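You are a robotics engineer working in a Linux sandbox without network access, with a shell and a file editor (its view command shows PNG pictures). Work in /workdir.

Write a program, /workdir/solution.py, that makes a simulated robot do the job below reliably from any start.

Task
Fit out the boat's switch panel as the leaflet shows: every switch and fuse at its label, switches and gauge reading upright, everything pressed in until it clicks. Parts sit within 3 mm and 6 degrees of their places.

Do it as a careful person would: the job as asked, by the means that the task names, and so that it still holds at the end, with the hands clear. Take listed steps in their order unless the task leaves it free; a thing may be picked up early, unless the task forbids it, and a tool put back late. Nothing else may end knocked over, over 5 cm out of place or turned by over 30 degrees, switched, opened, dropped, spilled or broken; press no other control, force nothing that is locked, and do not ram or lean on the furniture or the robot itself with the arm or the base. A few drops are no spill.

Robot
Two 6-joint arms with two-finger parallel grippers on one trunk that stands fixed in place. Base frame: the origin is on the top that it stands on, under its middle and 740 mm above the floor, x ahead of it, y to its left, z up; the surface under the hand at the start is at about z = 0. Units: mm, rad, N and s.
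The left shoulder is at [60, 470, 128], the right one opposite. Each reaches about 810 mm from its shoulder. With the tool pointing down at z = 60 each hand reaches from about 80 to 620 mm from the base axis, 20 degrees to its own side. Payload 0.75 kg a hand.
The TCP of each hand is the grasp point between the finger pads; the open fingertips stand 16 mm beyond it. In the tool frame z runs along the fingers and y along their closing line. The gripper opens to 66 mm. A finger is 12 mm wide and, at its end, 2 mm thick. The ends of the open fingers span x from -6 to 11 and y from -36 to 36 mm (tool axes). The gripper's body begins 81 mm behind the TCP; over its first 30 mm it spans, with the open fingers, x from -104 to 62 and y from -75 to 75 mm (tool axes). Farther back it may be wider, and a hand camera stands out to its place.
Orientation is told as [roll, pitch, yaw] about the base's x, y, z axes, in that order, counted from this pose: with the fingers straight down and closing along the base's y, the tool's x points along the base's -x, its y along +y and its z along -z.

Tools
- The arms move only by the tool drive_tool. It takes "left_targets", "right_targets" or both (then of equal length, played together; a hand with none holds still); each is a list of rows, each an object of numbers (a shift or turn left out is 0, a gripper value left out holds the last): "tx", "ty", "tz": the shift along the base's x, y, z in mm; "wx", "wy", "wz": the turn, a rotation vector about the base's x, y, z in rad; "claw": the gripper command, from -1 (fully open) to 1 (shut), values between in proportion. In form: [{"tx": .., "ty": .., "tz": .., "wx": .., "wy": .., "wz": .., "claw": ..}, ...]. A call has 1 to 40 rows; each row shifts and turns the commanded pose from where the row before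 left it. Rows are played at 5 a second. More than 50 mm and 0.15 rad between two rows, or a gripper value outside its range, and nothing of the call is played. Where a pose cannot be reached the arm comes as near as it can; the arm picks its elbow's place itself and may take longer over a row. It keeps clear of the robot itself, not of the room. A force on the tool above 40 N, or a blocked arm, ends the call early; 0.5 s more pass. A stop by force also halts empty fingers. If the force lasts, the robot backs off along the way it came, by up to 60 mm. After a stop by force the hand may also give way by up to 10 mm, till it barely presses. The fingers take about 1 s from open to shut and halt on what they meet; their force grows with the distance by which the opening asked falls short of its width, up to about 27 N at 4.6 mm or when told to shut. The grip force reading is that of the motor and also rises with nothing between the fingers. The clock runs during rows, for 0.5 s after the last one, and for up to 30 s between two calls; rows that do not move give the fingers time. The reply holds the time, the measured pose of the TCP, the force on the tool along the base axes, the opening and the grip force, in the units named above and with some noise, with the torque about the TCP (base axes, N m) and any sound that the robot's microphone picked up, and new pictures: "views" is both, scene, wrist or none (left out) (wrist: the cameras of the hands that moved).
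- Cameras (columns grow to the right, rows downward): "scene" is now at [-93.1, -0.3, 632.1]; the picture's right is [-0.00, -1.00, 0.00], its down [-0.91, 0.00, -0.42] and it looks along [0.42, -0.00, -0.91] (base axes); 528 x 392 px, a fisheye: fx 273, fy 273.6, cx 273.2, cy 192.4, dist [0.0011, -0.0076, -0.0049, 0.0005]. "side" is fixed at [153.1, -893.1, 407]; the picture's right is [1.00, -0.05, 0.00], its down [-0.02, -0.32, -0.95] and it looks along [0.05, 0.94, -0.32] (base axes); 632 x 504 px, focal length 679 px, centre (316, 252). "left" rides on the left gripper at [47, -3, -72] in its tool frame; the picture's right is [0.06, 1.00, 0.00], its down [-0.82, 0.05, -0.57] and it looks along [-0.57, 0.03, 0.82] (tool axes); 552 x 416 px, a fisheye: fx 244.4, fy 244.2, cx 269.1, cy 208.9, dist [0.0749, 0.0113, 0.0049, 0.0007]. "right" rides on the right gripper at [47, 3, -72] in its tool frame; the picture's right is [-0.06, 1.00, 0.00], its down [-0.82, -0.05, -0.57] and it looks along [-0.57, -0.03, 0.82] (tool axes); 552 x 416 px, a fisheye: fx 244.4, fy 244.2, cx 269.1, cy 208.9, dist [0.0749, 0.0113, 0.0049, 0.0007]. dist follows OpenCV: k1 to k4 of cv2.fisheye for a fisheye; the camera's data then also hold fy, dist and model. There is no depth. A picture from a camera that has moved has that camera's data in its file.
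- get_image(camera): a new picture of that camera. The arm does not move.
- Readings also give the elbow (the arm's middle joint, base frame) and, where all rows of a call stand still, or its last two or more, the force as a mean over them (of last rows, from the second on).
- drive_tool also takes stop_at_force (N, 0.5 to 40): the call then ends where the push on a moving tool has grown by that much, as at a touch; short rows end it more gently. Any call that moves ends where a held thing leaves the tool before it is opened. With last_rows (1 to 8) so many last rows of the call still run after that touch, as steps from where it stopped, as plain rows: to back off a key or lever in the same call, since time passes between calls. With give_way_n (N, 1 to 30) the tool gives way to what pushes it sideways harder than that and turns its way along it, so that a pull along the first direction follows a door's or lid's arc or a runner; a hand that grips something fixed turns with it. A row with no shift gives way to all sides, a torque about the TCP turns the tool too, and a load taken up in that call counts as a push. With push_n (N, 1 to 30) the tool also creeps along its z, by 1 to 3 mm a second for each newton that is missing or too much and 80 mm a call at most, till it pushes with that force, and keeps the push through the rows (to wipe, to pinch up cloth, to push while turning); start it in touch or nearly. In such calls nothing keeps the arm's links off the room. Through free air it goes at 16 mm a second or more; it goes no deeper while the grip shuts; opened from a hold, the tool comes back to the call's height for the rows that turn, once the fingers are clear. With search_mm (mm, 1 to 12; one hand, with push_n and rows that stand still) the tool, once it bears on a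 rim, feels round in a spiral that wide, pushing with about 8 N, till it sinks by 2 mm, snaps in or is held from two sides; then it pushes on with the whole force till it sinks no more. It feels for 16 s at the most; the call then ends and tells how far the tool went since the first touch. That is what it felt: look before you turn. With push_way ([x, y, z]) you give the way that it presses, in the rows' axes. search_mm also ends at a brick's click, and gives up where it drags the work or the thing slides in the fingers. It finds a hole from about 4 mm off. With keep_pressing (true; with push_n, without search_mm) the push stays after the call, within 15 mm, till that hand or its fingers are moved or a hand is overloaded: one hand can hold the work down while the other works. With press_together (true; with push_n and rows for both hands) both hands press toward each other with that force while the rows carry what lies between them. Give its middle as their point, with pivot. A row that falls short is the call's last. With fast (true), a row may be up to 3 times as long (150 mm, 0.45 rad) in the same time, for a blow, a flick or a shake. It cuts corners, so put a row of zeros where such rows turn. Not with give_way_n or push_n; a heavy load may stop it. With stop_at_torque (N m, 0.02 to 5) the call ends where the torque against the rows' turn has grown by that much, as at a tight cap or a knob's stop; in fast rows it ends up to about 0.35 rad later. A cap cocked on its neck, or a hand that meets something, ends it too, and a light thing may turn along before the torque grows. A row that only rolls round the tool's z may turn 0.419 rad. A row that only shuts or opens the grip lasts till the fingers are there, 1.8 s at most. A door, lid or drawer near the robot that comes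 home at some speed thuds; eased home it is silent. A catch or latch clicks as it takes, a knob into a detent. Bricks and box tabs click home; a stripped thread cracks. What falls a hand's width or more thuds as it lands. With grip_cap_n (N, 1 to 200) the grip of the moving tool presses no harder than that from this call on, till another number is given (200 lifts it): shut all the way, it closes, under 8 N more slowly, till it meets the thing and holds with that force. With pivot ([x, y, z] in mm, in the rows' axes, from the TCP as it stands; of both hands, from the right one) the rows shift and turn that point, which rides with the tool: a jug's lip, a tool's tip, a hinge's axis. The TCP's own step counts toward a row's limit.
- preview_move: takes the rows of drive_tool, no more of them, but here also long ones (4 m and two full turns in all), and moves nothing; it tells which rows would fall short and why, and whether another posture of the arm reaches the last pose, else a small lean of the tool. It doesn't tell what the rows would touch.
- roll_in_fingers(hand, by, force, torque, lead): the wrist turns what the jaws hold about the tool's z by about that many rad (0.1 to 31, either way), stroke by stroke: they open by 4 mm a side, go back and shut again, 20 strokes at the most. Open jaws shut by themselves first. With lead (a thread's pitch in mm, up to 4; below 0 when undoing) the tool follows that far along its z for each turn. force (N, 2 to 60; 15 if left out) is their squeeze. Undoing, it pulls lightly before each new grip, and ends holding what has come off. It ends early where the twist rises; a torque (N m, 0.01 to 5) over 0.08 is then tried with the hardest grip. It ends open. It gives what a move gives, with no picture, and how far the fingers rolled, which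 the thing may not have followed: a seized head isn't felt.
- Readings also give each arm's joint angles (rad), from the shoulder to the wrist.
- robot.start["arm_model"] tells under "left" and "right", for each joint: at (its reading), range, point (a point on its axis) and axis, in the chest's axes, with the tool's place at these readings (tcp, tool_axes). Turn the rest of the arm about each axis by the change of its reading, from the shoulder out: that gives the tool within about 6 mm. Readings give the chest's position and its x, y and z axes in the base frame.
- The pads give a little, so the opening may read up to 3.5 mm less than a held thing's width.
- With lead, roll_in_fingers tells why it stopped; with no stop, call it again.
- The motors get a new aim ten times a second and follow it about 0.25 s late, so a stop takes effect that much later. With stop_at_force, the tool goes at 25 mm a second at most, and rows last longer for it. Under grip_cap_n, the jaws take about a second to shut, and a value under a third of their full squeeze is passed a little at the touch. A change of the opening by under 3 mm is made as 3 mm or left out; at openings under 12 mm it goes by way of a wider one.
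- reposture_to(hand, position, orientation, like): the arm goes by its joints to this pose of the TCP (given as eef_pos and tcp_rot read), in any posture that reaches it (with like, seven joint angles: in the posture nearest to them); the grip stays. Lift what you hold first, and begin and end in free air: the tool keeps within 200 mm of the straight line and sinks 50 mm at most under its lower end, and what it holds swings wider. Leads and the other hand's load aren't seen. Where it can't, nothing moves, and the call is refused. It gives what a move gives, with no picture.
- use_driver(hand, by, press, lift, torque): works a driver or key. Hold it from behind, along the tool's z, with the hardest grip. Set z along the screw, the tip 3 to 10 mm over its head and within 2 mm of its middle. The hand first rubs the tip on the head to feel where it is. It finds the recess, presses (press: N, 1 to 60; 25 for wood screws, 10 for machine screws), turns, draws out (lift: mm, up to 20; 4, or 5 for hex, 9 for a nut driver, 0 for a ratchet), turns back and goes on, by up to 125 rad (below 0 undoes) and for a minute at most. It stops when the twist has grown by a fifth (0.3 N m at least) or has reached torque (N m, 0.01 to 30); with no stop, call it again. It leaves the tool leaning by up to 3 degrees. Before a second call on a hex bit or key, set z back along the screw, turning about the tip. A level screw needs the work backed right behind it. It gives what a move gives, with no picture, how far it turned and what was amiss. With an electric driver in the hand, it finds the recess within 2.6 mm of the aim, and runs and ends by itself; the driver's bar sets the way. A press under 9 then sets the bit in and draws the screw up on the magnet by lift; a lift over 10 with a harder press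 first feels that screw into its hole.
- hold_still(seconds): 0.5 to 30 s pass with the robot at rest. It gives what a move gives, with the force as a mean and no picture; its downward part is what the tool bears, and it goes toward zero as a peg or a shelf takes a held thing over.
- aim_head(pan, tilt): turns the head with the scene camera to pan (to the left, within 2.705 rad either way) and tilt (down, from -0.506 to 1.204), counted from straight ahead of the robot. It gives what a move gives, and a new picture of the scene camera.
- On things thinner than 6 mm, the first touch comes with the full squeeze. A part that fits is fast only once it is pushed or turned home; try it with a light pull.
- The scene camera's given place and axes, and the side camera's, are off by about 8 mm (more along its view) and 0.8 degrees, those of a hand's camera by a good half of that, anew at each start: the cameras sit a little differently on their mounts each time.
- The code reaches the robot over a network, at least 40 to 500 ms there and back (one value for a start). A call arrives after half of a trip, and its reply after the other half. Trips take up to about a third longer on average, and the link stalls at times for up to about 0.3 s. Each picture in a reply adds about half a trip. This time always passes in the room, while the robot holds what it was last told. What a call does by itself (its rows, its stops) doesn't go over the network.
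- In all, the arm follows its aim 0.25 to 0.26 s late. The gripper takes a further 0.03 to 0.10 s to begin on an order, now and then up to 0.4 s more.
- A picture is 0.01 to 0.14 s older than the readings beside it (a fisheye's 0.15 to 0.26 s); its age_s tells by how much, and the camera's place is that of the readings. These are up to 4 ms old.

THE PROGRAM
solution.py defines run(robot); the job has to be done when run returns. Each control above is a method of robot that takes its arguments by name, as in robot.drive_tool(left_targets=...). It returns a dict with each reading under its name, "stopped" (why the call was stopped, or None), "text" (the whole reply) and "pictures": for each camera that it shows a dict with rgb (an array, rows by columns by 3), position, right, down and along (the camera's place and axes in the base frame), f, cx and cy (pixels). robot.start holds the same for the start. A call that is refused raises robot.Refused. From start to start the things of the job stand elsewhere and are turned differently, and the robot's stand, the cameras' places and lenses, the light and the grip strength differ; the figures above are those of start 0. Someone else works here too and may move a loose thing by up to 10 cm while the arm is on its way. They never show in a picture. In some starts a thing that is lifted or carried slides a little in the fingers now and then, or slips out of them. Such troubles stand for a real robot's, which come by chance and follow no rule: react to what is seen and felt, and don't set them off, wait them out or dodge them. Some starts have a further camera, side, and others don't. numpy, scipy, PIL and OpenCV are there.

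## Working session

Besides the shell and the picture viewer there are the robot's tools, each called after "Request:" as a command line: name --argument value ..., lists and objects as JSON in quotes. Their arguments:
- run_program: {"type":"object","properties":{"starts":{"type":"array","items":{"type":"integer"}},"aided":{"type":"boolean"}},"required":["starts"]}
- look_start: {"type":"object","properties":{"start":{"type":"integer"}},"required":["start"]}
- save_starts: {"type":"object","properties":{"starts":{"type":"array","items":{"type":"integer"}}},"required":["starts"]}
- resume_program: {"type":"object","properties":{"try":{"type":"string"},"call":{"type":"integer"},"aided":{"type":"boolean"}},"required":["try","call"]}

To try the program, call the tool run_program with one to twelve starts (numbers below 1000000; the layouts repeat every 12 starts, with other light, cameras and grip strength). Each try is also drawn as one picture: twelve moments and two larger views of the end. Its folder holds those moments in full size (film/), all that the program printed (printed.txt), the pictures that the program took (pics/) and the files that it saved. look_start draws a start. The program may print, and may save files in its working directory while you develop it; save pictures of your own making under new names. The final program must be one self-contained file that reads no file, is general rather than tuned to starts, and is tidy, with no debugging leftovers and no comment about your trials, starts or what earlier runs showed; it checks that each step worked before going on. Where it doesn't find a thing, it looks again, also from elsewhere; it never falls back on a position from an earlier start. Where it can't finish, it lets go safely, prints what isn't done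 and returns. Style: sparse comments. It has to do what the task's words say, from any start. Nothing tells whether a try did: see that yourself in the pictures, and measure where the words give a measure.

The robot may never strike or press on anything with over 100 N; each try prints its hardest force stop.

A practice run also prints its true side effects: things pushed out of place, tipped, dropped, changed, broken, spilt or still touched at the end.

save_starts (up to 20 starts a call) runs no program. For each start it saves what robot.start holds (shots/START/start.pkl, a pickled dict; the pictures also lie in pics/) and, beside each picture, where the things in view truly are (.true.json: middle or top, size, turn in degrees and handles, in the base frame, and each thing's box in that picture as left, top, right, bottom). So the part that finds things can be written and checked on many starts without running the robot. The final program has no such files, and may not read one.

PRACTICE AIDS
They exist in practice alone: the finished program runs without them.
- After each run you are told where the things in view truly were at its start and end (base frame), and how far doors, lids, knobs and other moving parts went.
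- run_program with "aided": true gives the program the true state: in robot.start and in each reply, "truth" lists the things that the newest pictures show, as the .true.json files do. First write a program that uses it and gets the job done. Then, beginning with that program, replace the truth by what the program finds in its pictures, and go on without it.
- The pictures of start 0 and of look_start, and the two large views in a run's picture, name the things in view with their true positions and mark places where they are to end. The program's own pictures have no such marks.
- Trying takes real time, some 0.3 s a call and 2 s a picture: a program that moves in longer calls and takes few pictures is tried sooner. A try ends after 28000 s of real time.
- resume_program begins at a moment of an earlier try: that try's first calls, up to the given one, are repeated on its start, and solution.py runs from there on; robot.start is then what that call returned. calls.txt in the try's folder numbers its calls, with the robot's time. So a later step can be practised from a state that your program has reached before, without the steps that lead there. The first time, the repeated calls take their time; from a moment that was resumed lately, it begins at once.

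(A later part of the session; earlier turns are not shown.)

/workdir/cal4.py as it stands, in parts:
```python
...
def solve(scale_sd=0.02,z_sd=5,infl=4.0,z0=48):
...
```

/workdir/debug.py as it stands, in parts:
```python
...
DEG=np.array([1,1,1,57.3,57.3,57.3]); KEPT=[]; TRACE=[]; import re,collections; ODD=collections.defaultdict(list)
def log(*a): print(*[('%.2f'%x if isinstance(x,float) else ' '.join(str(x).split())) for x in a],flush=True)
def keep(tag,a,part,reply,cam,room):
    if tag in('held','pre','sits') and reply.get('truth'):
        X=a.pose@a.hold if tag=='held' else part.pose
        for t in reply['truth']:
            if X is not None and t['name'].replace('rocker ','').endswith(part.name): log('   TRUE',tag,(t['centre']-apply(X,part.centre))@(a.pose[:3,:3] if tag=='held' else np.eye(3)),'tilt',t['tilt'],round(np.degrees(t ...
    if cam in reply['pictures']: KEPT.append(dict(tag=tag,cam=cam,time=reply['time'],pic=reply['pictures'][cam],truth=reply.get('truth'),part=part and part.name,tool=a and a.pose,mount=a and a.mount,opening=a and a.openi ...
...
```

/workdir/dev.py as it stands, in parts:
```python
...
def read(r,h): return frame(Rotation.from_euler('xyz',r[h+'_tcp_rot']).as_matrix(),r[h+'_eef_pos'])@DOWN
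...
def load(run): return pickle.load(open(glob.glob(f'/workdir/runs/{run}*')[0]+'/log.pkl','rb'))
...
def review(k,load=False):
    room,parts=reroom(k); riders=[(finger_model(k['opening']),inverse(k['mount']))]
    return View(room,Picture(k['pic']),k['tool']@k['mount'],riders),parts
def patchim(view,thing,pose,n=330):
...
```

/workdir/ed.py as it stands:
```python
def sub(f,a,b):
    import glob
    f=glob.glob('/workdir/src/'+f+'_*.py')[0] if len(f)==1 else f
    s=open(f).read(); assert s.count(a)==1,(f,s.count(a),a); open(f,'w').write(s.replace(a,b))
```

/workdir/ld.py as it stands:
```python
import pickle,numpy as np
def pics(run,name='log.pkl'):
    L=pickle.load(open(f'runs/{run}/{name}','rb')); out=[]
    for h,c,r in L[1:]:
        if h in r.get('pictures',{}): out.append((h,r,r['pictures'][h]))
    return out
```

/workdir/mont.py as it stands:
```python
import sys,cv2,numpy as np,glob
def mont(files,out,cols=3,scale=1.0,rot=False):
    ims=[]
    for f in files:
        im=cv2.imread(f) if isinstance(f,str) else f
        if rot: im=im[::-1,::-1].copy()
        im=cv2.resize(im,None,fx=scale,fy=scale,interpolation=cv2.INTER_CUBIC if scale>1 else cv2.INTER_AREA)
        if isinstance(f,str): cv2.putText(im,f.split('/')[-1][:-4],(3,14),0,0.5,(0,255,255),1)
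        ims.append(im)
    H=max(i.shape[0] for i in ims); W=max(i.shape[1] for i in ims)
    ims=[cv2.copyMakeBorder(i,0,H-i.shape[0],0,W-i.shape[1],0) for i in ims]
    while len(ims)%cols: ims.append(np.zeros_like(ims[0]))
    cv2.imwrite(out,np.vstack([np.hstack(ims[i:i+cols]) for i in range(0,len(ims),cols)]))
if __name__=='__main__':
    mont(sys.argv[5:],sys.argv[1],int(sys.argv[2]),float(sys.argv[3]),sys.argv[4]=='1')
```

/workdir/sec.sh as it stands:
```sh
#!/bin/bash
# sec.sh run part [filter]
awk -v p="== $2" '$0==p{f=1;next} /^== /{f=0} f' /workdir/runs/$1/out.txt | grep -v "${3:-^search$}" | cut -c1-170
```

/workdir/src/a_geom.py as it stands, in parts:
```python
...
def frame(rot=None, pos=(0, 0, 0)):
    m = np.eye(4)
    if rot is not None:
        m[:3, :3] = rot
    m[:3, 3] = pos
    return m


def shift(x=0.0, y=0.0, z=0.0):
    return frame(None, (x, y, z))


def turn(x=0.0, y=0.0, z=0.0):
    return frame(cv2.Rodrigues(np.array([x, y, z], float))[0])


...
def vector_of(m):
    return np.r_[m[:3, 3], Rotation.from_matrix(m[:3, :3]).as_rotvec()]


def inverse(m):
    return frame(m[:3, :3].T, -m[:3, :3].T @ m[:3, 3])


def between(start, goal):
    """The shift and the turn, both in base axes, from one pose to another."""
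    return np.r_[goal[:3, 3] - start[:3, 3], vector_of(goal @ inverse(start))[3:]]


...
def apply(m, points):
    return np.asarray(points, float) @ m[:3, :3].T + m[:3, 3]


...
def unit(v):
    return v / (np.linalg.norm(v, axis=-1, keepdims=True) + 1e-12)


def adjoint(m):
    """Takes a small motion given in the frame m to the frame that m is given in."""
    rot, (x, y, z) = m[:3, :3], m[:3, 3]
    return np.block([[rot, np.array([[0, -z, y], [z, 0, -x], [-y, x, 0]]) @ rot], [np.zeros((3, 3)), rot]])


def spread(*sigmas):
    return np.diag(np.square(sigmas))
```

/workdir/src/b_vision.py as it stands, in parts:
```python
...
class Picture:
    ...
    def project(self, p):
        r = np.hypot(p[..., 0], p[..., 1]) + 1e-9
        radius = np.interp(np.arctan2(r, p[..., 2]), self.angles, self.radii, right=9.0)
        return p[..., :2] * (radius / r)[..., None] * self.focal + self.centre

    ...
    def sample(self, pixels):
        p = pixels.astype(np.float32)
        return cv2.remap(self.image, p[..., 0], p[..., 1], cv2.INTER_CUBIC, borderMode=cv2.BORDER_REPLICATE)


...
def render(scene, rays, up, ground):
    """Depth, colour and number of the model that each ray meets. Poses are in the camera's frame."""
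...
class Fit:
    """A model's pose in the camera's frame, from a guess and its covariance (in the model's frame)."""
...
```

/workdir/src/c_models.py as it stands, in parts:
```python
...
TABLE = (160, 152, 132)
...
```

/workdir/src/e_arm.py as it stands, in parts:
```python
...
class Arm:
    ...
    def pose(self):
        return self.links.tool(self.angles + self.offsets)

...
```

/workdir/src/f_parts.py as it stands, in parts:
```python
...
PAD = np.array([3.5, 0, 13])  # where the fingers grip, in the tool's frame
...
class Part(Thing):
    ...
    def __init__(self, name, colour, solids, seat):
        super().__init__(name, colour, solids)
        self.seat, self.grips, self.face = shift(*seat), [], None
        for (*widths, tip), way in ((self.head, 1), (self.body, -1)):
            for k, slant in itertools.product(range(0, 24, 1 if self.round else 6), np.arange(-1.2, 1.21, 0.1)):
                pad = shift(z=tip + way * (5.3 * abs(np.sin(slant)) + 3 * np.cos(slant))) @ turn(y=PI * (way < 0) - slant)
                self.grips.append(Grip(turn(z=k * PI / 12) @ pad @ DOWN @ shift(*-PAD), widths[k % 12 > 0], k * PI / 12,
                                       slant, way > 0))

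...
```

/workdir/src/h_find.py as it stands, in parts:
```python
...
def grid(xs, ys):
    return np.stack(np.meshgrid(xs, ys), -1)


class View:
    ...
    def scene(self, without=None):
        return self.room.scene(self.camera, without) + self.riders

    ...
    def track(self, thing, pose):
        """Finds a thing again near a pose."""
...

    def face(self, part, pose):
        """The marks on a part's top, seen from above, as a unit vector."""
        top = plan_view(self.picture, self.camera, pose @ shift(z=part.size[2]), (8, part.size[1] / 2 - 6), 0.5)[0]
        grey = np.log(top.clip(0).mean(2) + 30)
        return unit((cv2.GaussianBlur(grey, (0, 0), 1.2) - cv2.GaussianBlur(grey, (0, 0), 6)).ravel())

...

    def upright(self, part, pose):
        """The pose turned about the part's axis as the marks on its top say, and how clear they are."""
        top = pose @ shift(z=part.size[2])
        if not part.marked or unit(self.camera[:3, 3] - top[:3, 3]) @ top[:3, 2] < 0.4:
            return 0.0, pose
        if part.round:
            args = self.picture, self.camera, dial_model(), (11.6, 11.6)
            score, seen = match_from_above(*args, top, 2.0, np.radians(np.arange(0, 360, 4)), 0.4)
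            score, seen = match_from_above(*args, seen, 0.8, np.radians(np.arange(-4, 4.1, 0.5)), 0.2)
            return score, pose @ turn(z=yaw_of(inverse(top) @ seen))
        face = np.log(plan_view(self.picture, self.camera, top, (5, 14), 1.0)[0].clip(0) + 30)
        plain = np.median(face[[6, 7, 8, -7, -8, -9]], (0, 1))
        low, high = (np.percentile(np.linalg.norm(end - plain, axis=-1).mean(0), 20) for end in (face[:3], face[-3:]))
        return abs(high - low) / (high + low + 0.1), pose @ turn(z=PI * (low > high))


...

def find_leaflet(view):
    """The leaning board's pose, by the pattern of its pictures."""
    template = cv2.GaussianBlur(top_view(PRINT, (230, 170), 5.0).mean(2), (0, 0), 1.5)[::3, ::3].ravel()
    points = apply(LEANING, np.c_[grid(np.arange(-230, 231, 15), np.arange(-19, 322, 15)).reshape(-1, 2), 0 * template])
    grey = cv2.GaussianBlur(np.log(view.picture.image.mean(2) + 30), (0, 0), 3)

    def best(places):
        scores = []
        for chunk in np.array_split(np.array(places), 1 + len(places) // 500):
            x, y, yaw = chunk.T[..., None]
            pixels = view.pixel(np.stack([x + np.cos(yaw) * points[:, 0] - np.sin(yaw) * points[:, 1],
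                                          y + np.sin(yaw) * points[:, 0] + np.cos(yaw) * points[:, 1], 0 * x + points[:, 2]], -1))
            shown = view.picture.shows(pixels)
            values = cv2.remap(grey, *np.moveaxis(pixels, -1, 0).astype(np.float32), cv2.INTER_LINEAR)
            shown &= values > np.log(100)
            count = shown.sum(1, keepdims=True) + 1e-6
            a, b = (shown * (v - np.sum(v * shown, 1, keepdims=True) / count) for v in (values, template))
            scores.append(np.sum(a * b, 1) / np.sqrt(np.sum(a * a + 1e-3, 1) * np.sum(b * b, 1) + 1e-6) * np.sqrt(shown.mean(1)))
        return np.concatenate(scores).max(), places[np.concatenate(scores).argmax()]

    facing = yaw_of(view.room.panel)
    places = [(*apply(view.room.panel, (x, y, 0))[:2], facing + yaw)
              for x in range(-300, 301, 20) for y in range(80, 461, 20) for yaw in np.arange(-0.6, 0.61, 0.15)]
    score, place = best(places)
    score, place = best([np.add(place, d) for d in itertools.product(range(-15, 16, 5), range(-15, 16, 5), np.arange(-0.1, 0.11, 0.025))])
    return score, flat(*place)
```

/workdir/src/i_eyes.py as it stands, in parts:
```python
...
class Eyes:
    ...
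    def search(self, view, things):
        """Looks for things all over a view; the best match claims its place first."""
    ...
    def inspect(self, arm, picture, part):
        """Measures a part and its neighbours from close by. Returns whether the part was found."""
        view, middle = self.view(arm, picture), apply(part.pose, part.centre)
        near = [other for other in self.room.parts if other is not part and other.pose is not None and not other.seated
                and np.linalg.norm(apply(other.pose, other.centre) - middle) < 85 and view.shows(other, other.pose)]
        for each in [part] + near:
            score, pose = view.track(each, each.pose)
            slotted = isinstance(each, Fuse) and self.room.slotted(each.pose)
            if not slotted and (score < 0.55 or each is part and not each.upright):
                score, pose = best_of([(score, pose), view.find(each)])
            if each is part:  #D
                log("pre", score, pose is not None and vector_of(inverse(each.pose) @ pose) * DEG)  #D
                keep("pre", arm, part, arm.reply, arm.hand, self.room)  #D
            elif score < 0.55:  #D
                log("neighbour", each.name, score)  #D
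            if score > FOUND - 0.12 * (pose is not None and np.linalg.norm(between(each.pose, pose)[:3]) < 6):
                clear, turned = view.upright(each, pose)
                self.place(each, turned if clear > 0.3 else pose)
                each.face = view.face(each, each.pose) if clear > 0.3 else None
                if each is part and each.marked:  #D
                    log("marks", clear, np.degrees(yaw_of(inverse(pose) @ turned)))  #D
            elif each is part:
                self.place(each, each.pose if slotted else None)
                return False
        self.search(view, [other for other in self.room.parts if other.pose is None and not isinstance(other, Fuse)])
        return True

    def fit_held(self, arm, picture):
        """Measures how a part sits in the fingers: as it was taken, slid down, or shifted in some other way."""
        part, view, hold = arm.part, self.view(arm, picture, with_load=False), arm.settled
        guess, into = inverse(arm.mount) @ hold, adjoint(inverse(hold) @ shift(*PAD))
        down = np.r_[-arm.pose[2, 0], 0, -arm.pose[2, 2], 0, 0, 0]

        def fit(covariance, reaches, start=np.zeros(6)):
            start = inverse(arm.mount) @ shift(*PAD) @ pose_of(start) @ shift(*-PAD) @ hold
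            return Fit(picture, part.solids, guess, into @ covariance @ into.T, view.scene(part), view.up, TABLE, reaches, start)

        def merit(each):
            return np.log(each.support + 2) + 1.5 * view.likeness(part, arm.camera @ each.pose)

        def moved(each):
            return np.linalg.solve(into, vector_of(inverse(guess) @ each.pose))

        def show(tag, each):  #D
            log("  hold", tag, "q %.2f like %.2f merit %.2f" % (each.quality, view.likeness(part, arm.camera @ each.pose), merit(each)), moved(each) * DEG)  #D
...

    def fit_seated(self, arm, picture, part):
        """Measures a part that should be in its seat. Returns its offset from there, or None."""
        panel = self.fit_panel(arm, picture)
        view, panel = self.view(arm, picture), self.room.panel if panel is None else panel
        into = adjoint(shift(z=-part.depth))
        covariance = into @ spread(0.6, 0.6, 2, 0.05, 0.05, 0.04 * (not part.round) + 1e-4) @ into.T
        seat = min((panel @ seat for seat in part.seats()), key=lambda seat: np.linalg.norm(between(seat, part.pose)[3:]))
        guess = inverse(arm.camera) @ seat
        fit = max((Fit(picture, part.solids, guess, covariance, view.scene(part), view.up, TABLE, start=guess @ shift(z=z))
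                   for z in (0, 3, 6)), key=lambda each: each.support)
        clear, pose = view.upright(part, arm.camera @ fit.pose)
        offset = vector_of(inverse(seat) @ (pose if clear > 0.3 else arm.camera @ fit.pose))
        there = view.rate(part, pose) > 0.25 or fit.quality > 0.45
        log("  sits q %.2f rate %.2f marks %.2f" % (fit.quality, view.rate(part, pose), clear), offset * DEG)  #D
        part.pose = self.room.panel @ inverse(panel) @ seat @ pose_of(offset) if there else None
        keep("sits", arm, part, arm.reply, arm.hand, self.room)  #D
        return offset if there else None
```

View /workdir/v/a.png

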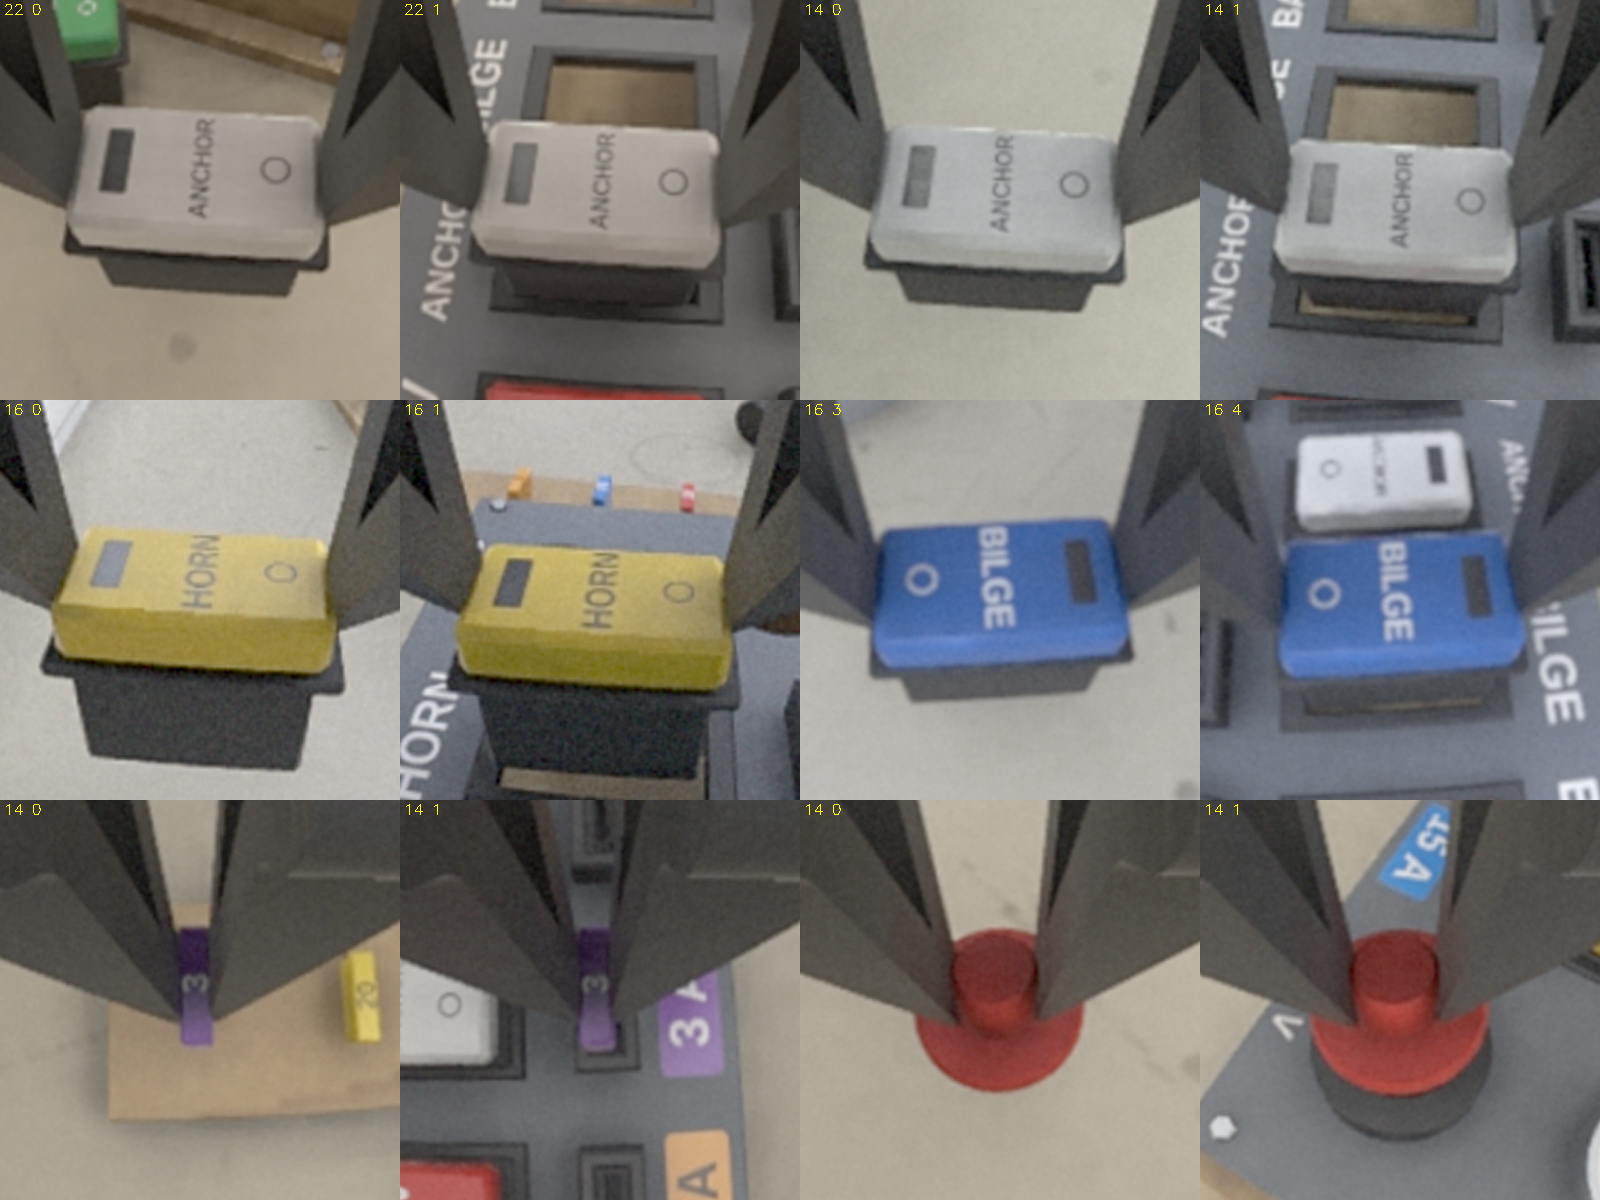

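```bash
cd /workdir && export OMP_NUM_THREADS=1 && cat > h5.py <<'E'
from dev import *
import time
class Looks:
    def __init__(self, view, part, pose):
        rays = view.picture.rays(view.picture.project(apply(pose, part.centre)) + grid(*[np.arange(-75, 76)] * 2))
        depth, _, owner = (each.reshape(151, 151, -1) for each in render([(part.solids, pose), *view.riders], rays.reshape(-1, 3), view.up, TABLE))
        self.mask = cv2.erode(np.float32(owner == 0), np.ones((4, 4)))
        self.points = apply(inverse(pose), rays * np.minimum(depth, 200))
        self.first = self.marks(view.picture, pose)
    def marks(self, picture, pose):
        grey = np.log(picture.sample(picture.project(apply(pose, self.points))).clip(0).mean(2) + 30)
        fine, coarse = (cv2.GaussianBlur(grey * self.mask, (0, 0), s) / (cv2.GaussianBlur(self.mask, (0, 0), s) + 1e-6) for s in (1, 4))
        return unit((np.tanh((fine - coarse) / 0.08) * self.mask).ravel())
    def likeness(self,picture,pose): return self.marks(picture,pose)@self.first
if __name__=='__main__':
  for run in sorted(sum([glob.glob('runs/'+a+'*') for a in sys.argv[1:]],[])):
    o=[]
    for k in load(run[5:]):
        if k['tag']=='pre': L=None
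        if k['tag']!='held': continue
        view,parts=review(k); part=parts[k['part']]; mount=k['mount']
        if L is None: hold=k['hold']; L=Looks(view,part,inverse(mount)@hold); n=0; continue
        n+=1
        if n>1: continue
        down=-k['tool'][2,:3]*(1,0,1); S=np.arange(-3,9,.25)
        v=np.array([L.likeness(view.picture,inverse(mount)@shift(*s*down)@hold) for s in S])
        o.append('%s %.1f(%.2f/%.2f)'%(part.name[:3],S[v.argmax()],v[12],v.max()))
    print(run[5:],' '.join(o),flush=True)
E
(python3 h5.py 026 028 029 > v/h3a.txt &  python3 h5.py 027 > v/h3b.txt; wait); cat v/h3a.txt v/h3b.txt
```

```text
026_start0 red 0.0(0.83/0.83) whi 0.2(0.93/0.94) whi 0.0(0.92/0.92) blu 0.0(0.84/0.84) gre 0.0(0.91/0.91) yel 0.0(0.89/0.89) ora -0.2(0.85/0.87) pur -0.2(0.91/0.91) red 0.0(0.92/0.92) yel -0.2(0.90/0.90) blu 0.0(0.97/0.97) gau 0.0(0.92/0.92) out 0.0(0.81/0.81) dus 0.5(0.70/0.71)
026_start13 red 0.0(0.88/0.88) whi 0.2(0.92/0.92) blu 0.0(0.89/0.89) gre 0.0(0.72/0.72) yel 0.0(0.78/0.78) ora -0.2(0.88/0.89) pur 0.0(0.89/0.89) red 0.0(0.93/0.93) yel -0.2(0.89/0.90) blu 0.0(0.94/0.94) gau -0.2(0.90/0.90) out -0.2(0.65/0.66) dus 0.2(0.66/0.66)
028_start15 red 0.0(0.96/0.96) whi 0.0(0.95/0.95) blu 0.0(0.92/0.92) gre 0.0(0.89/0.89) yel 0.0(0.91/0.91) ora -0.2(0.71/0.78) pur 0.0(0.93/0.93) red 0.0(0.91/0.91) yel 0.0(0.87/0.87) blu 0.0(0.96/0.96) gau 0.0(0.94/0.94) out -0.5(0.67/0.69) dus 0.5(0.75/0.76)
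028_start16 red 0.0(0.88/0.88) whi 3.0(0.61/0.96) blu 0.0(0.95/0.95) gre 0.0(0.86/0.86) yel 0.0(0.86/0.86) ora -0.2(0.91/0.91) pur -0.2(0.88/0.88) yel 0.0(0.91/0.91) blu 0.0(0.94/0.94) gau 0.0(0.89/0.89) dus 0.2(0.66/0.66) dus -1.0(0.32/0.33) dus 0.0(0.60/0.60) dus 0.0(0.90/0.90) dus 0.5(0.56/0.56)
028_start25 red 0.0(0.92/0.92) whi 0.0(0.95/0.95) blu 0.0(0.92/0.92) gre 0.0(0.91/0.91) yel 0.0(0.87/0.87) yel 0.2(0.95/0.98) ora 0.0(0.78/0.78) pur 0.0(0.92/0.92) red 0.0(0.87/0.87) yel 0.0(0.93/0.93) blu 0.0(0.95/0.95) gau 0.0(0.92/0.92) out -1.2(0.67/0.72) dus -0.2(0.72/0.72)
028_start26 red 0.0(0.90/0.90) whi 0.2(0.92/0.93) blu 0.0(0.86/0.86) gre 0.2(0.95/0.95) yel -0.2(0.97/0.98) pur 0.8(0.94/0.95) red 0.0(0.82/0.82) yel 0.0(0.90/0.90) blu 0.0(0.90/0.90) gau 0.0(0.94/0.94) out -0.8(0.72/0.77) dus 0.0(0.65/0.65)
029_start14 red 0.0(0.93/0.93) whi 0.2(0.92/0.93) blu 0.0(0.85/0.85) gre 0.2(0.93/0.93) yel 0.0(0.99/0.99) pur 0.8(0.82/0.83) red 0.0(0.92/0.92) yel 0.0(0.85/0.85) blu 0.0(0.88/0.88) gau 0.0(0.91/0.91) out -0.5(0.74/0.75) dus 0.0(0.66/0.66)
029_start19 red 0.0(0.94/0.94) whi 0.0(0.96/0.96) blu -0.2(0.98/0.98) gre 0.2(0.97/0.97) yel -0.2(0.96/0.97) yel 0.0(0.98/0.98) ora 0.0(0.92/0.92) pur 0.0(0.84/0.84) yel 0.0(0.90/0.90) blu 0.0(0.96/0.96) gau 0.0(0.91/0.91) out 0.2(0.74/0.74) dus 0.5(0.63/0.64)
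029_start22 red -0.2(0.92/0.92) whi 0.0(0.95/0.95) blu 0.2(0.90/0.90) gre 0.0(0.81/0.81) yel 0.0(0.86/0.86) ora 0.0(0.89/0.89) pur -0.2(0.92/0.92) red 0.0(0.93/0.93) yel 0.0(0.94/0.94) blu 0.0(0.95/0.95) gau 0.0(0.95/0.95) out 0.0(0.80/0.80) dus 2.8(0.28/0.81)
027_start14 red 0.2(0.88/0.91) whi 5.5(0.21/0.90) blu 0.0(0.86/0.86) gre 0.0(0.94/0.94) yel 0.0(0.99/0.99) pur 0.8(0.93/0.94) red 0.0(0.87/0.87) yel 0.0(0.83/0.83) blu 0.0(0.86/0.86) gau -0.2(0.94/0.94) out 0.5(0.69/0.71) dus -0.2(0.73/0.73)
027_start15 red 0.0(0.96/0.96) whi 0.0(0.95/0.95) blu 0.0(0.93/0.93) gre 0.0(0.88/0.88) yel 0.0(0.91/0.91) ora -0.2(0.81/0.82) pur 0.0(0.91/0.91) red 0.2(0.86/0.86) yel 0.0(0.91/0.91) blu 0.0(0.96/0.96) gau 0.0(0.86/0.86) gau 0.0(0.98/0.98) out -1.2(0.60/0.65) dus 0.0(0.63/0.63)
027_start16 red 0.0(0.86/0.86) whi 0.0(0.89/0.89) whi 0.0(0.94/0.94) blu 0.0(0.63/0.63) blu 5.2(0.27/0.94) blu 1.8(0.73/0.95) gre 0.0(0.87/0.87) yel 3.5(-0.33/0.78) ora 0.0(0.89/0.89) pur 0.0(0.91/0.91) red -0.2(0.92/0.92) yel 0.0(0.92/0.92) blu 0.0(0.94/0.94) gau 0.0(0.92/0.92) dus 0.2(0.53/0.53) dus 0.2(0.78/0.78) dus 0.2(0.80/0.80) dus -1.8(0.40/0.44) dus 0.2(0.70/0.71) dus -0.5(0.83/0.84)
027_start17 red 0.0(0.96/0.96) whi 0.2(0.94/0.94) blu 0.2(0.90/0.90) gre 0.0(0.85/0.85) yel 0.0(0.90/0.90) ora -0.2(0.85/0.89) pur -0.2(0.87/0.88) red 0.0(0.93/0.93) yel -0.2(0.89/0.90) blu 0.0(0.95/0.95) gau -0.2(0.97/0.97) out -0.8(0.61/0.64) dus 0.0(0.57/0.57)
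027_start18 red 0.0(0.95/0.95) whi 0.0(0.93/0.93) blu 0.0(0.91/0.91) gre 0.0(0.93/0.93) yel 0.0(0.88/0.88) ora -0.2(0.88/0.90) pur 0.0(0.94/0.94) red 0.0(0.93/0.93) yel 0.0(0.84/0.84) blu 0.0(0.96/0.96) gau 0.2(0.71/0.72) gau 0.0(0.97/0.97) out -0.2(0.89/0.89) dus 0.2(0.81/0.81)
027_start19 red 0.0(0.94/0.94) whi 0.0(0.96/0.96) blu 0.0(0.97/0.97) gre -0.2(0.97/0.97) yel -0.2(0.98/0.98) yel 0.0(0.95/0.95) ora -0.2(0.90/0.90) pur -0.2(0.86/0.86) yel 0.0(0.87/0.87) blu 0.0(0.96/0.96) gau 0.0(0.89/0.89) dus 0.0(0.70/0.70) dus 0.0(0.85/0.85) dus 0.0(0.87/0.87)
027_start20 red 0.0(0.89/0.89) whi 0.0(0.95/0.95) whi 0.0(0.95/0.95) whi 0.0(0.94/0.94) whi 0.0(0.94/0.94) whi 0.0(0.94/0.94) blu 0.0(0.87/0.87) gre 0.0(0.87/0.87) yel 0.0(0.91/0.91) ora -0.2(0.78/0.86) pur 0.0(0.93/0.93) red 0.0(0.90/0.90) yel 0.0(0.86/0.86) blu 0.0(0.96/0.96) gau -0.2(0.97/0.97) out -0.2(0.62/0.64) dus 0.2(0.74/0.74)
027_start21 red 0.0(0.95/0.95) whi 0.2(0.94/0.95) blu 0.0(0.93/0.93) gre 0.0(0.93/0.93) yel 0.0(0.90/0.90) ora -0.2(0.92/0.95) pur -0.2(0.91/0.91) red -0.2(0.92/0.92) yel 0.0(0.81/0.81) blu 0.0(0.95/0.95) gau 0.0(0.97/0.97) out -0.5(0.54/0.55) dus -0.2(0.77/0.77)
027_start22 red 0.0(0.94/0.94) whi 4.5(0.23/0.91) blu 0.0(0.90/0.90) gre 0.0(0.80/0.80) yel 0.0(0.87/0.87) ora -0.2(0.86/0.88) pur 0.0(0.94/0.94) red 0.0(0.93/0.93) yel 0.0(0.93/0.93) blu 0.0(0.95/0.95) gau 0.0(0.94/0.94) out 0.0(0.79/0.79) dus 0.5(0.75/0.77)
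027_start23 red 0.0(0.90/0.90) whi 0.0(0.90/0.90) blu 0.0(0.86/0.86) gre 0.0(0.82/0.82) yel 0.0(0.82/0.82) ora -0.2(0.85/0.87) pur 0.0(0.90/0.90) red 0.0(0.91/0.91) yel 0.0(0.92/0.92) blu 0.0(0.96/0.96) gau 0.0(0.92/0.92) out -1.0(0.60/0.66) dus 0.2(0.70/0.70)
```

```bash
cd /workdir && export OMP_NUM_THREADS=1 && python3 - <<'E'
from ed import sub
s=open('src/i_eyes.py').read()
a=s.index('    def fit_held'); b=s.index('    def fit_seated')
s=s[:a]+'''    def fit_held(self, arm, picture, just_taken=False):
        """Measures how a part sits in the fingers: as it was taken, slid down, or shifted in some other way."""
        part, view, to_camera = arm.part, self.view(arm, picture, with_load=False), inverse(arm.mount)
        down = -arm.pose[2, :3] * (1, 0, 1)

        def likeness(seen):
            return part.looks.likeness(picture, seen)

        depth = max([0] if just_taken else [0, *np.arange(1, 9, 0.25)],
                    key=lambda s: likeness(to_camera @ shift(*s * down) @ arm.settled) - 0.12 * (s > 0))
        hold = arm.settled = shift(*depth * down) @ arm.settled
        into = adjoint(inverse(hold) @ shift(*PAD))

        def fit(sigmas, reaches, x=0, z=0, pitch=0):
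            start = to_camera @ shift(*PAD) @ shift(x, 0, z) @ turn(y=pitch) @ shift(*-PAD) @ hold
            return Fit(picture, part.solids, to_camera @ hold, into @ spread(*sigmas) @ into.T, view.scene(part), view.up,
                       TABLE, reaches, start)

        def merit(each):
            return np.log(each.support + 2) + 2.5 * likeness(each.pose)

        def show(tag, each):  #D
            log("  hold", tag, "q %.2f like %.2f merit %.2f" % (each.quality, likeness(each.pose), merit(each)), np.linalg.solve(into, vector_of(inverse(to_camera @ hold) @ each.pose)) * DEG)  #D
#D
        best = firm = fit((1, 0.3, 0.4, 0.01, 0.02, 0.015), (8, 4, 3))
        show("SLID %.1f" % depth if depth else "firm", firm)  #D
        if firm.quality < 0.5 or likeness(firm.pose) < 0.5:
            starts = itertools.product((0, 5, -5), (0, 5), (0, 0.25, -0.25, 0.5, -0.5))
            loose = max((fit((3, 0.5, 3, 0.02, 0.2, 0.03), (12, 6, 3), *start) for start in starts), key=merit)
            best = loose if merit(loose) > merit(firm) + 0.5 else firm
            show("loose" if best is firm else "LOOSE", loose)  #D
        clear, turned = view.upright(part, arm.camera @ best.pose)
        arm.hold = inverse(arm.pose) @ turned if clear > 0.3 else arm.mount @ best.pose
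        keep("held", arm, arm.part, arm.reply, arm.hand, self.room)  #D
        if just_taken or best is not firm or np.linalg.norm(between(hold, arm.hold)[3:]) > 1:
            arm.settled, part.looks = arm.hold, Looks(view, part, to_camera @ arm.hold)

'''+s[b:]
open('src/i_eyes.py','w').write(s)
sub('i','''                each.face = view.face(each, each.pose) if clear > 0.3 else None
''','')
sub('i','''        self.search(view, [other for other in self.room.parts if other.pose is None and not isinstance(other, Fuse)])
''','''        part.looks = Looks(view, part, inverse(view.camera) @ part.pose)
        self.search(view, [other for other in self.room.parts if other.pose is None and not isinstance(other, Fuse)])
''')
s=open('src/h_find.py').read()
a=s.index('    def face(self'); b=s.index('    def upright(self')
s=s[:a]+s[b:]
s=s.replace('''def find_leaflet(view):''','''class Looks:
    """A part's marks and shading, pixel by pixel, to know it by in later pictures. Poses are in the camera's frame."""

    def __init__(self, view, part, pose):
        rays = view.picture.rays(view.picture.project(apply(pose, part.centre)) + grid(*[np.arange(-75, 76)] * 2))
        depth, _, owner = render([(part.solids, pose), *view.riders], rays.reshape(-1, 3), view.up, TABLE)
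        self.mask = cv2.erode(np.float32(owner == 0).reshape(rays.shape[:2]), np.ones((4, 4)))
        self.points = apply(inverse(pose), rays * np.minimum(depth, 300).reshape(*rays.shape[:2], 1))
        self.first = self.marks(view.picture, pose)

    def marks(self, picture, pose):
        grey = self.mask * np.log(picture.sample(picture.project(apply(pose, self.points))).clip(0).mean(2) + 30)
        fine, coarse = (cv2.GaussianBlur(grey, (0, 0), s) / (cv2.GaussianBlur(self.mask, (0, 0), s) + 1e-6) for s in (1, 4))
        return unit((np.tanh((fine - coarse) / 0.08) * self.mask).ravel())

    def likeness(self, picture, pose):
        return self.marks(picture, pose) @ self.first


def find_leaflet(view):''')
open('src/h_find.py','w').write(s)
sub('f','self.seat, self.grips, self.face =','self.seat, self.grips, self.looks =')
E
for d in runs/02[789]*; do echo $d $(awk '/^== /{n=$2" "$3} /^pre /{gsub(/[\[\]]/," "); if ($3=="False" || ($3*$3+$4*$4)>400) print "|" n, $2,$3,$4,$5}' $d/out.txt | head -6); done; ./sec.sh 029_start19 "red fuse" | head -20;  grep -n "red fuse" runs/029_start19/out.txt | head -8
```

```text
runs/027_start14
runs/027_start15
runs/027_start16 |white switch 0.94 11.8 55.5 0.1
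runs/027_start17 |red switch 0.86 72.7 46.9 0.
runs/027_start18 |gauge 0.00 False
runs/027_start19 |outlet 0.63 -58.2 -152.8 38.8
runs/027_start20 |white switch 0.37 36.9 0.1 14.7
runs/027_start21
runs/027_start22 |blue switch 0.87 -46.9 -34.6 0.3
runs/027_start23
runs/028_start15 |yellow switch 0.71 51.5 38.6 -0.4
runs/028_start16
runs/028_start25 |red switch 0.76 53.7 22.5 -0.2
runs/028_start26 |yellow fuse 0.72 3.6 28.1 2.5
runs/029_start14
runs/029_start19
runs/029_start22
Trying again: there is no grip for the red fuse.
overview 0.80
stand 0.68
Trying again: there is no grip for the red fuse.
overview 0.80
stand 0.68
Trying again: there is no grip for the red fuse.
overview 0.80
stand 0.68
Trying again: there is no grip for the red fuse.
overview 0.80
stand 0.67
Trying again: there is no grip for the red fuse.
overview 0.80
stand 0.69
Trying again: there is no grip for the red fuse.
overview 0.80
stand 0.69
Trying again: there is no grip for the red fuse.
overview 0.80
225:search purple fuse 0.62 blue fuse 0.55 red fuse 0.55 orange fuse 0.39 yellow fuse 0.26
287:== red fuse
288:Trying again: there is no grip for the red fuse.
293:Trying again: there is no grip for the red fuse.
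298:Trying again: there is no grip for the red fuse.
303:Trying again: there is no grip for the red fuse.
308:Trying again: there is no grip for the red fuse.
313:Trying again: there is no grip for the red fuse.
```

```bash
cd /workdir && grep -l "slipped" runs/*/out.txt; grep -h "\*\*\*" runs/02*/out.txt | awk '{$NF="";print}' | sort | uniq -c; ./sec.sh 028_start26 "yellow fuse" "^panel\|push\|hover\|hold\|apart\|dip" | head -60; ./sec.sh 027_start20 "white switch" "^panel\|push\|hover\|hold\|apart\|dip" | head -40
```

```text
runs/027_start15/out.txt
      8 *** heard: snap 
      4 *** pop 
    252 *** snap 
plan right 0 0.00 19.20 True
pre 0.82 [ 1. -2. 0. 0. -0. 3.9]
TRUE pre [-5.1 -4.5 0.4] tilt 0 0 yaw -1
neighbour orange fuse 0.49
search
search
plan right 0 0.00 19.20 True
pre 0.89 [-0.8 1.2 -0. -0. -0. -4.7]
TRUE pre [-6.7 -5.4 0.4] tilt 0 0 yaw -5
neighbour orange fuse 0.44
search
search
grip 4.00 1.95 [-1.3 -0.2 -0.4 0.3 0.1 -0.5]
TRUE held [-5.8 -3.4 0.5] tilt 0 1 yaw -1
TRUE held [-3.2 -2.1 -1.3] tilt 1 1 yaw -1
TRUE held [-3.6 -2.1 -1.3] tilt 0 0 yaw -2
TRUE held [-3.6 -2.7 -1.3] tilt 1 0 yaw -2
TRUE held [-3.3 -2.3 -1. ] tilt 0 0 yaw -2
TRUE held [-3.6 -2. -1.7] tilt 1 0 yaw -2
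TRUE held [-3.6 -2.8 -0.9] tilt 1 0 yaw -3
TRUE held [-3.4 -2.3 -1.3] tilt 1 0 yaw -3
TRUE held [-3.3 -2.1 -1.5] tilt 1 0 yaw -3
TRUE held [-3.1 -2.3 -1.3] tilt 2 1 yaw -4
Trying again: the yellow fuse does not enter.
pre 0.72 [ 3.6 28.1 2.5 89. -3.1 -1.8]
TRUE pre [-16. -1. -6.5] tilt 90 0 yaw -4
search
search
overview 0.68
stand 0.72
search
search
Trying again: there is no grip for the yellow fuse.
overview 0.69
stand 0.74
search
search
Trying again: there is no grip for the yellow fuse.
overview 0.67
stand 0.75
search
search
Trying again: there is no grip for the yellow fuse.
overview 0.69
stand 0.75
search
search
Trying again: there is no grip for the yellow fuse.
overview 0.67
stand 0.74
search
search
Trying again: there is no grip for the yellow fuse.
overview 0.67
stand 0.74
search
search
Trying again: there is no grip for the yellow fuse.
overview 0.68
stand 0.74
plan left 0 0.10 53 True
pre 0.77 [-0.2 0.6 0.2 0. 0. -0.3]
marks 0.8831446 0.00
search
search
plan left 0 0.10 53 True
pre 0.77 [-0.1 -0.1 0.2 0. 0. 0. ]
marks 0.80485904 0.00
search
search
grip 37.80 0.49 [-0.6 0. -0.2 0.1 -0.3 0.3]
 deep [ 5.8 0.3 13.7 0.2 -1.5 -0.3] 23
sits q 0.04 rate -0.86 marks 0.07 [ 0.9 -0.5 0.3 1.3 2. 0.2]
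seated False False
Trying again: the white switch is not in its seat.
overview 0.78
stand 0.48
search white switch 0.21
search
search white switch 0.00
search
search white switch 0.22
search
search white switch 0.50
search
plan left 0 0.70 53 False
pre 0.55 [ 5. -1.4 0.9 -2.3 -7.7 -1.2]
marks 0.8511824 0.00
search
search
plan left 0 0.60 53 False
pre 0.55 [-0.1 0.1 0. -0.2 -0.6 -0.3]
marks 0.78949493 0.00
search
search
grip 37.80 0.63 [-0.1 -0.9 -0.3 0.2 -0.1 0.3]
pre 0.74 [-1.6 -0.5 0.1 0. 0.2 -0.7]
marks 0.88297826 0.00
search
search
```

```bash
cd /workdir && export OMP_NUM_THREADS=1 && ./sec.sh 029_start14 "orange fuse" "^overview\|^stand\|^search$" | head -24; cat > g9.py <<'E'
from dev import *
out=[]
for a in sys.argv[1:]:
    run,name,tag,idx=a.split(':'); K=[k for k in load(run) if k['tag']==tag and (k['part'] or '').startswith(name)]
    for i in map(int,idx.split(',')):
        k=K[i]; v,parts=review(k); p=parts[k['part']]
        out+=patchim(v,p,p.pose,300)[:2]; print(a,i,v.track(p,p.pose)[0])
mont(out,'v/a.png',4)
E
python3 g9.py 029_start14:orange:pre:0,1 028_start26:orange:pre:0,1 027_start18:orange:pre:0,1 027_start15:red\ f:pre:0,1
```

```text
search yellow fuse 0.82 blue fuse 0.82 orange fuse 0.79 purple fuse 0.68 red fuse 0.48
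plan right 180 -0.50 19.20 True
pre 0.12 [-1.1 2. 0. -0. -0. -0.3]
TRUE pre [-4.8 -4.5 0.5] tilt 0 0 yaw -2
Trying again: the orange fuse is not where it was.
plan right 180 -0.50 19.20 True
pre -0.02 [-1.1 1.7 0. -0. -0. 0.5]
TRUE pre [-4.8 -4.5 0.5] tilt 0 0 yaw -2
Trying again: the orange fuse is not where it was.
plan right 180 -0.50 19.20 True
pre 0.01 [-1.2 1.8 0. -0. -0. -0.3]
TRUE pre [-4.8 -4.5 0.5] tilt 0 0 yaw -2
Trying again: the orange fuse is not where it was.
plan right 180 -0.50 19.20 True
pre 0.05 [-0.4 1.8 0. -0. 0. -1.1]
TRUE pre [-4.8 -4.5 0.5] tilt 0 0 yaw -2
Trying again: the orange fuse is not where it was.
plan right 180 -0.50 19.20 True
pre 0.03 [-0.4 1. 0. -0. 0. 3.1]
TRUE pre [-4.8 -4.5 0.5] tilt 0 0 yaw -2
Trying again: the orange fuse is not where it was.
plan right 180 -0.50 19.20 True
pre 0.12 [-0.9 1.9 0. -0. -0. -0.9]
TRUE pre [-4.8 -4.5 0.5] tilt 0 0 yaw -2
029_start14:orange:pre:0,1 0 0.12498970392809386
029_start14:orange:pre:0,1 1 -0.016961609327692615
028_start26:orange:pre:0,1 0 0.13672677741542177
028_start26:orange:pre:0,1 1 0.05781256968399314
027_start18:orange:pre:0,1 0 0.8155612787924522
027_start18:orange:pre:0,1 1 0.7950762430826823
027_start15:red f:pre:0,1 0 0.7493826444031763
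027_start15:red f:pre:0,1 1 0.7994706384066878
```

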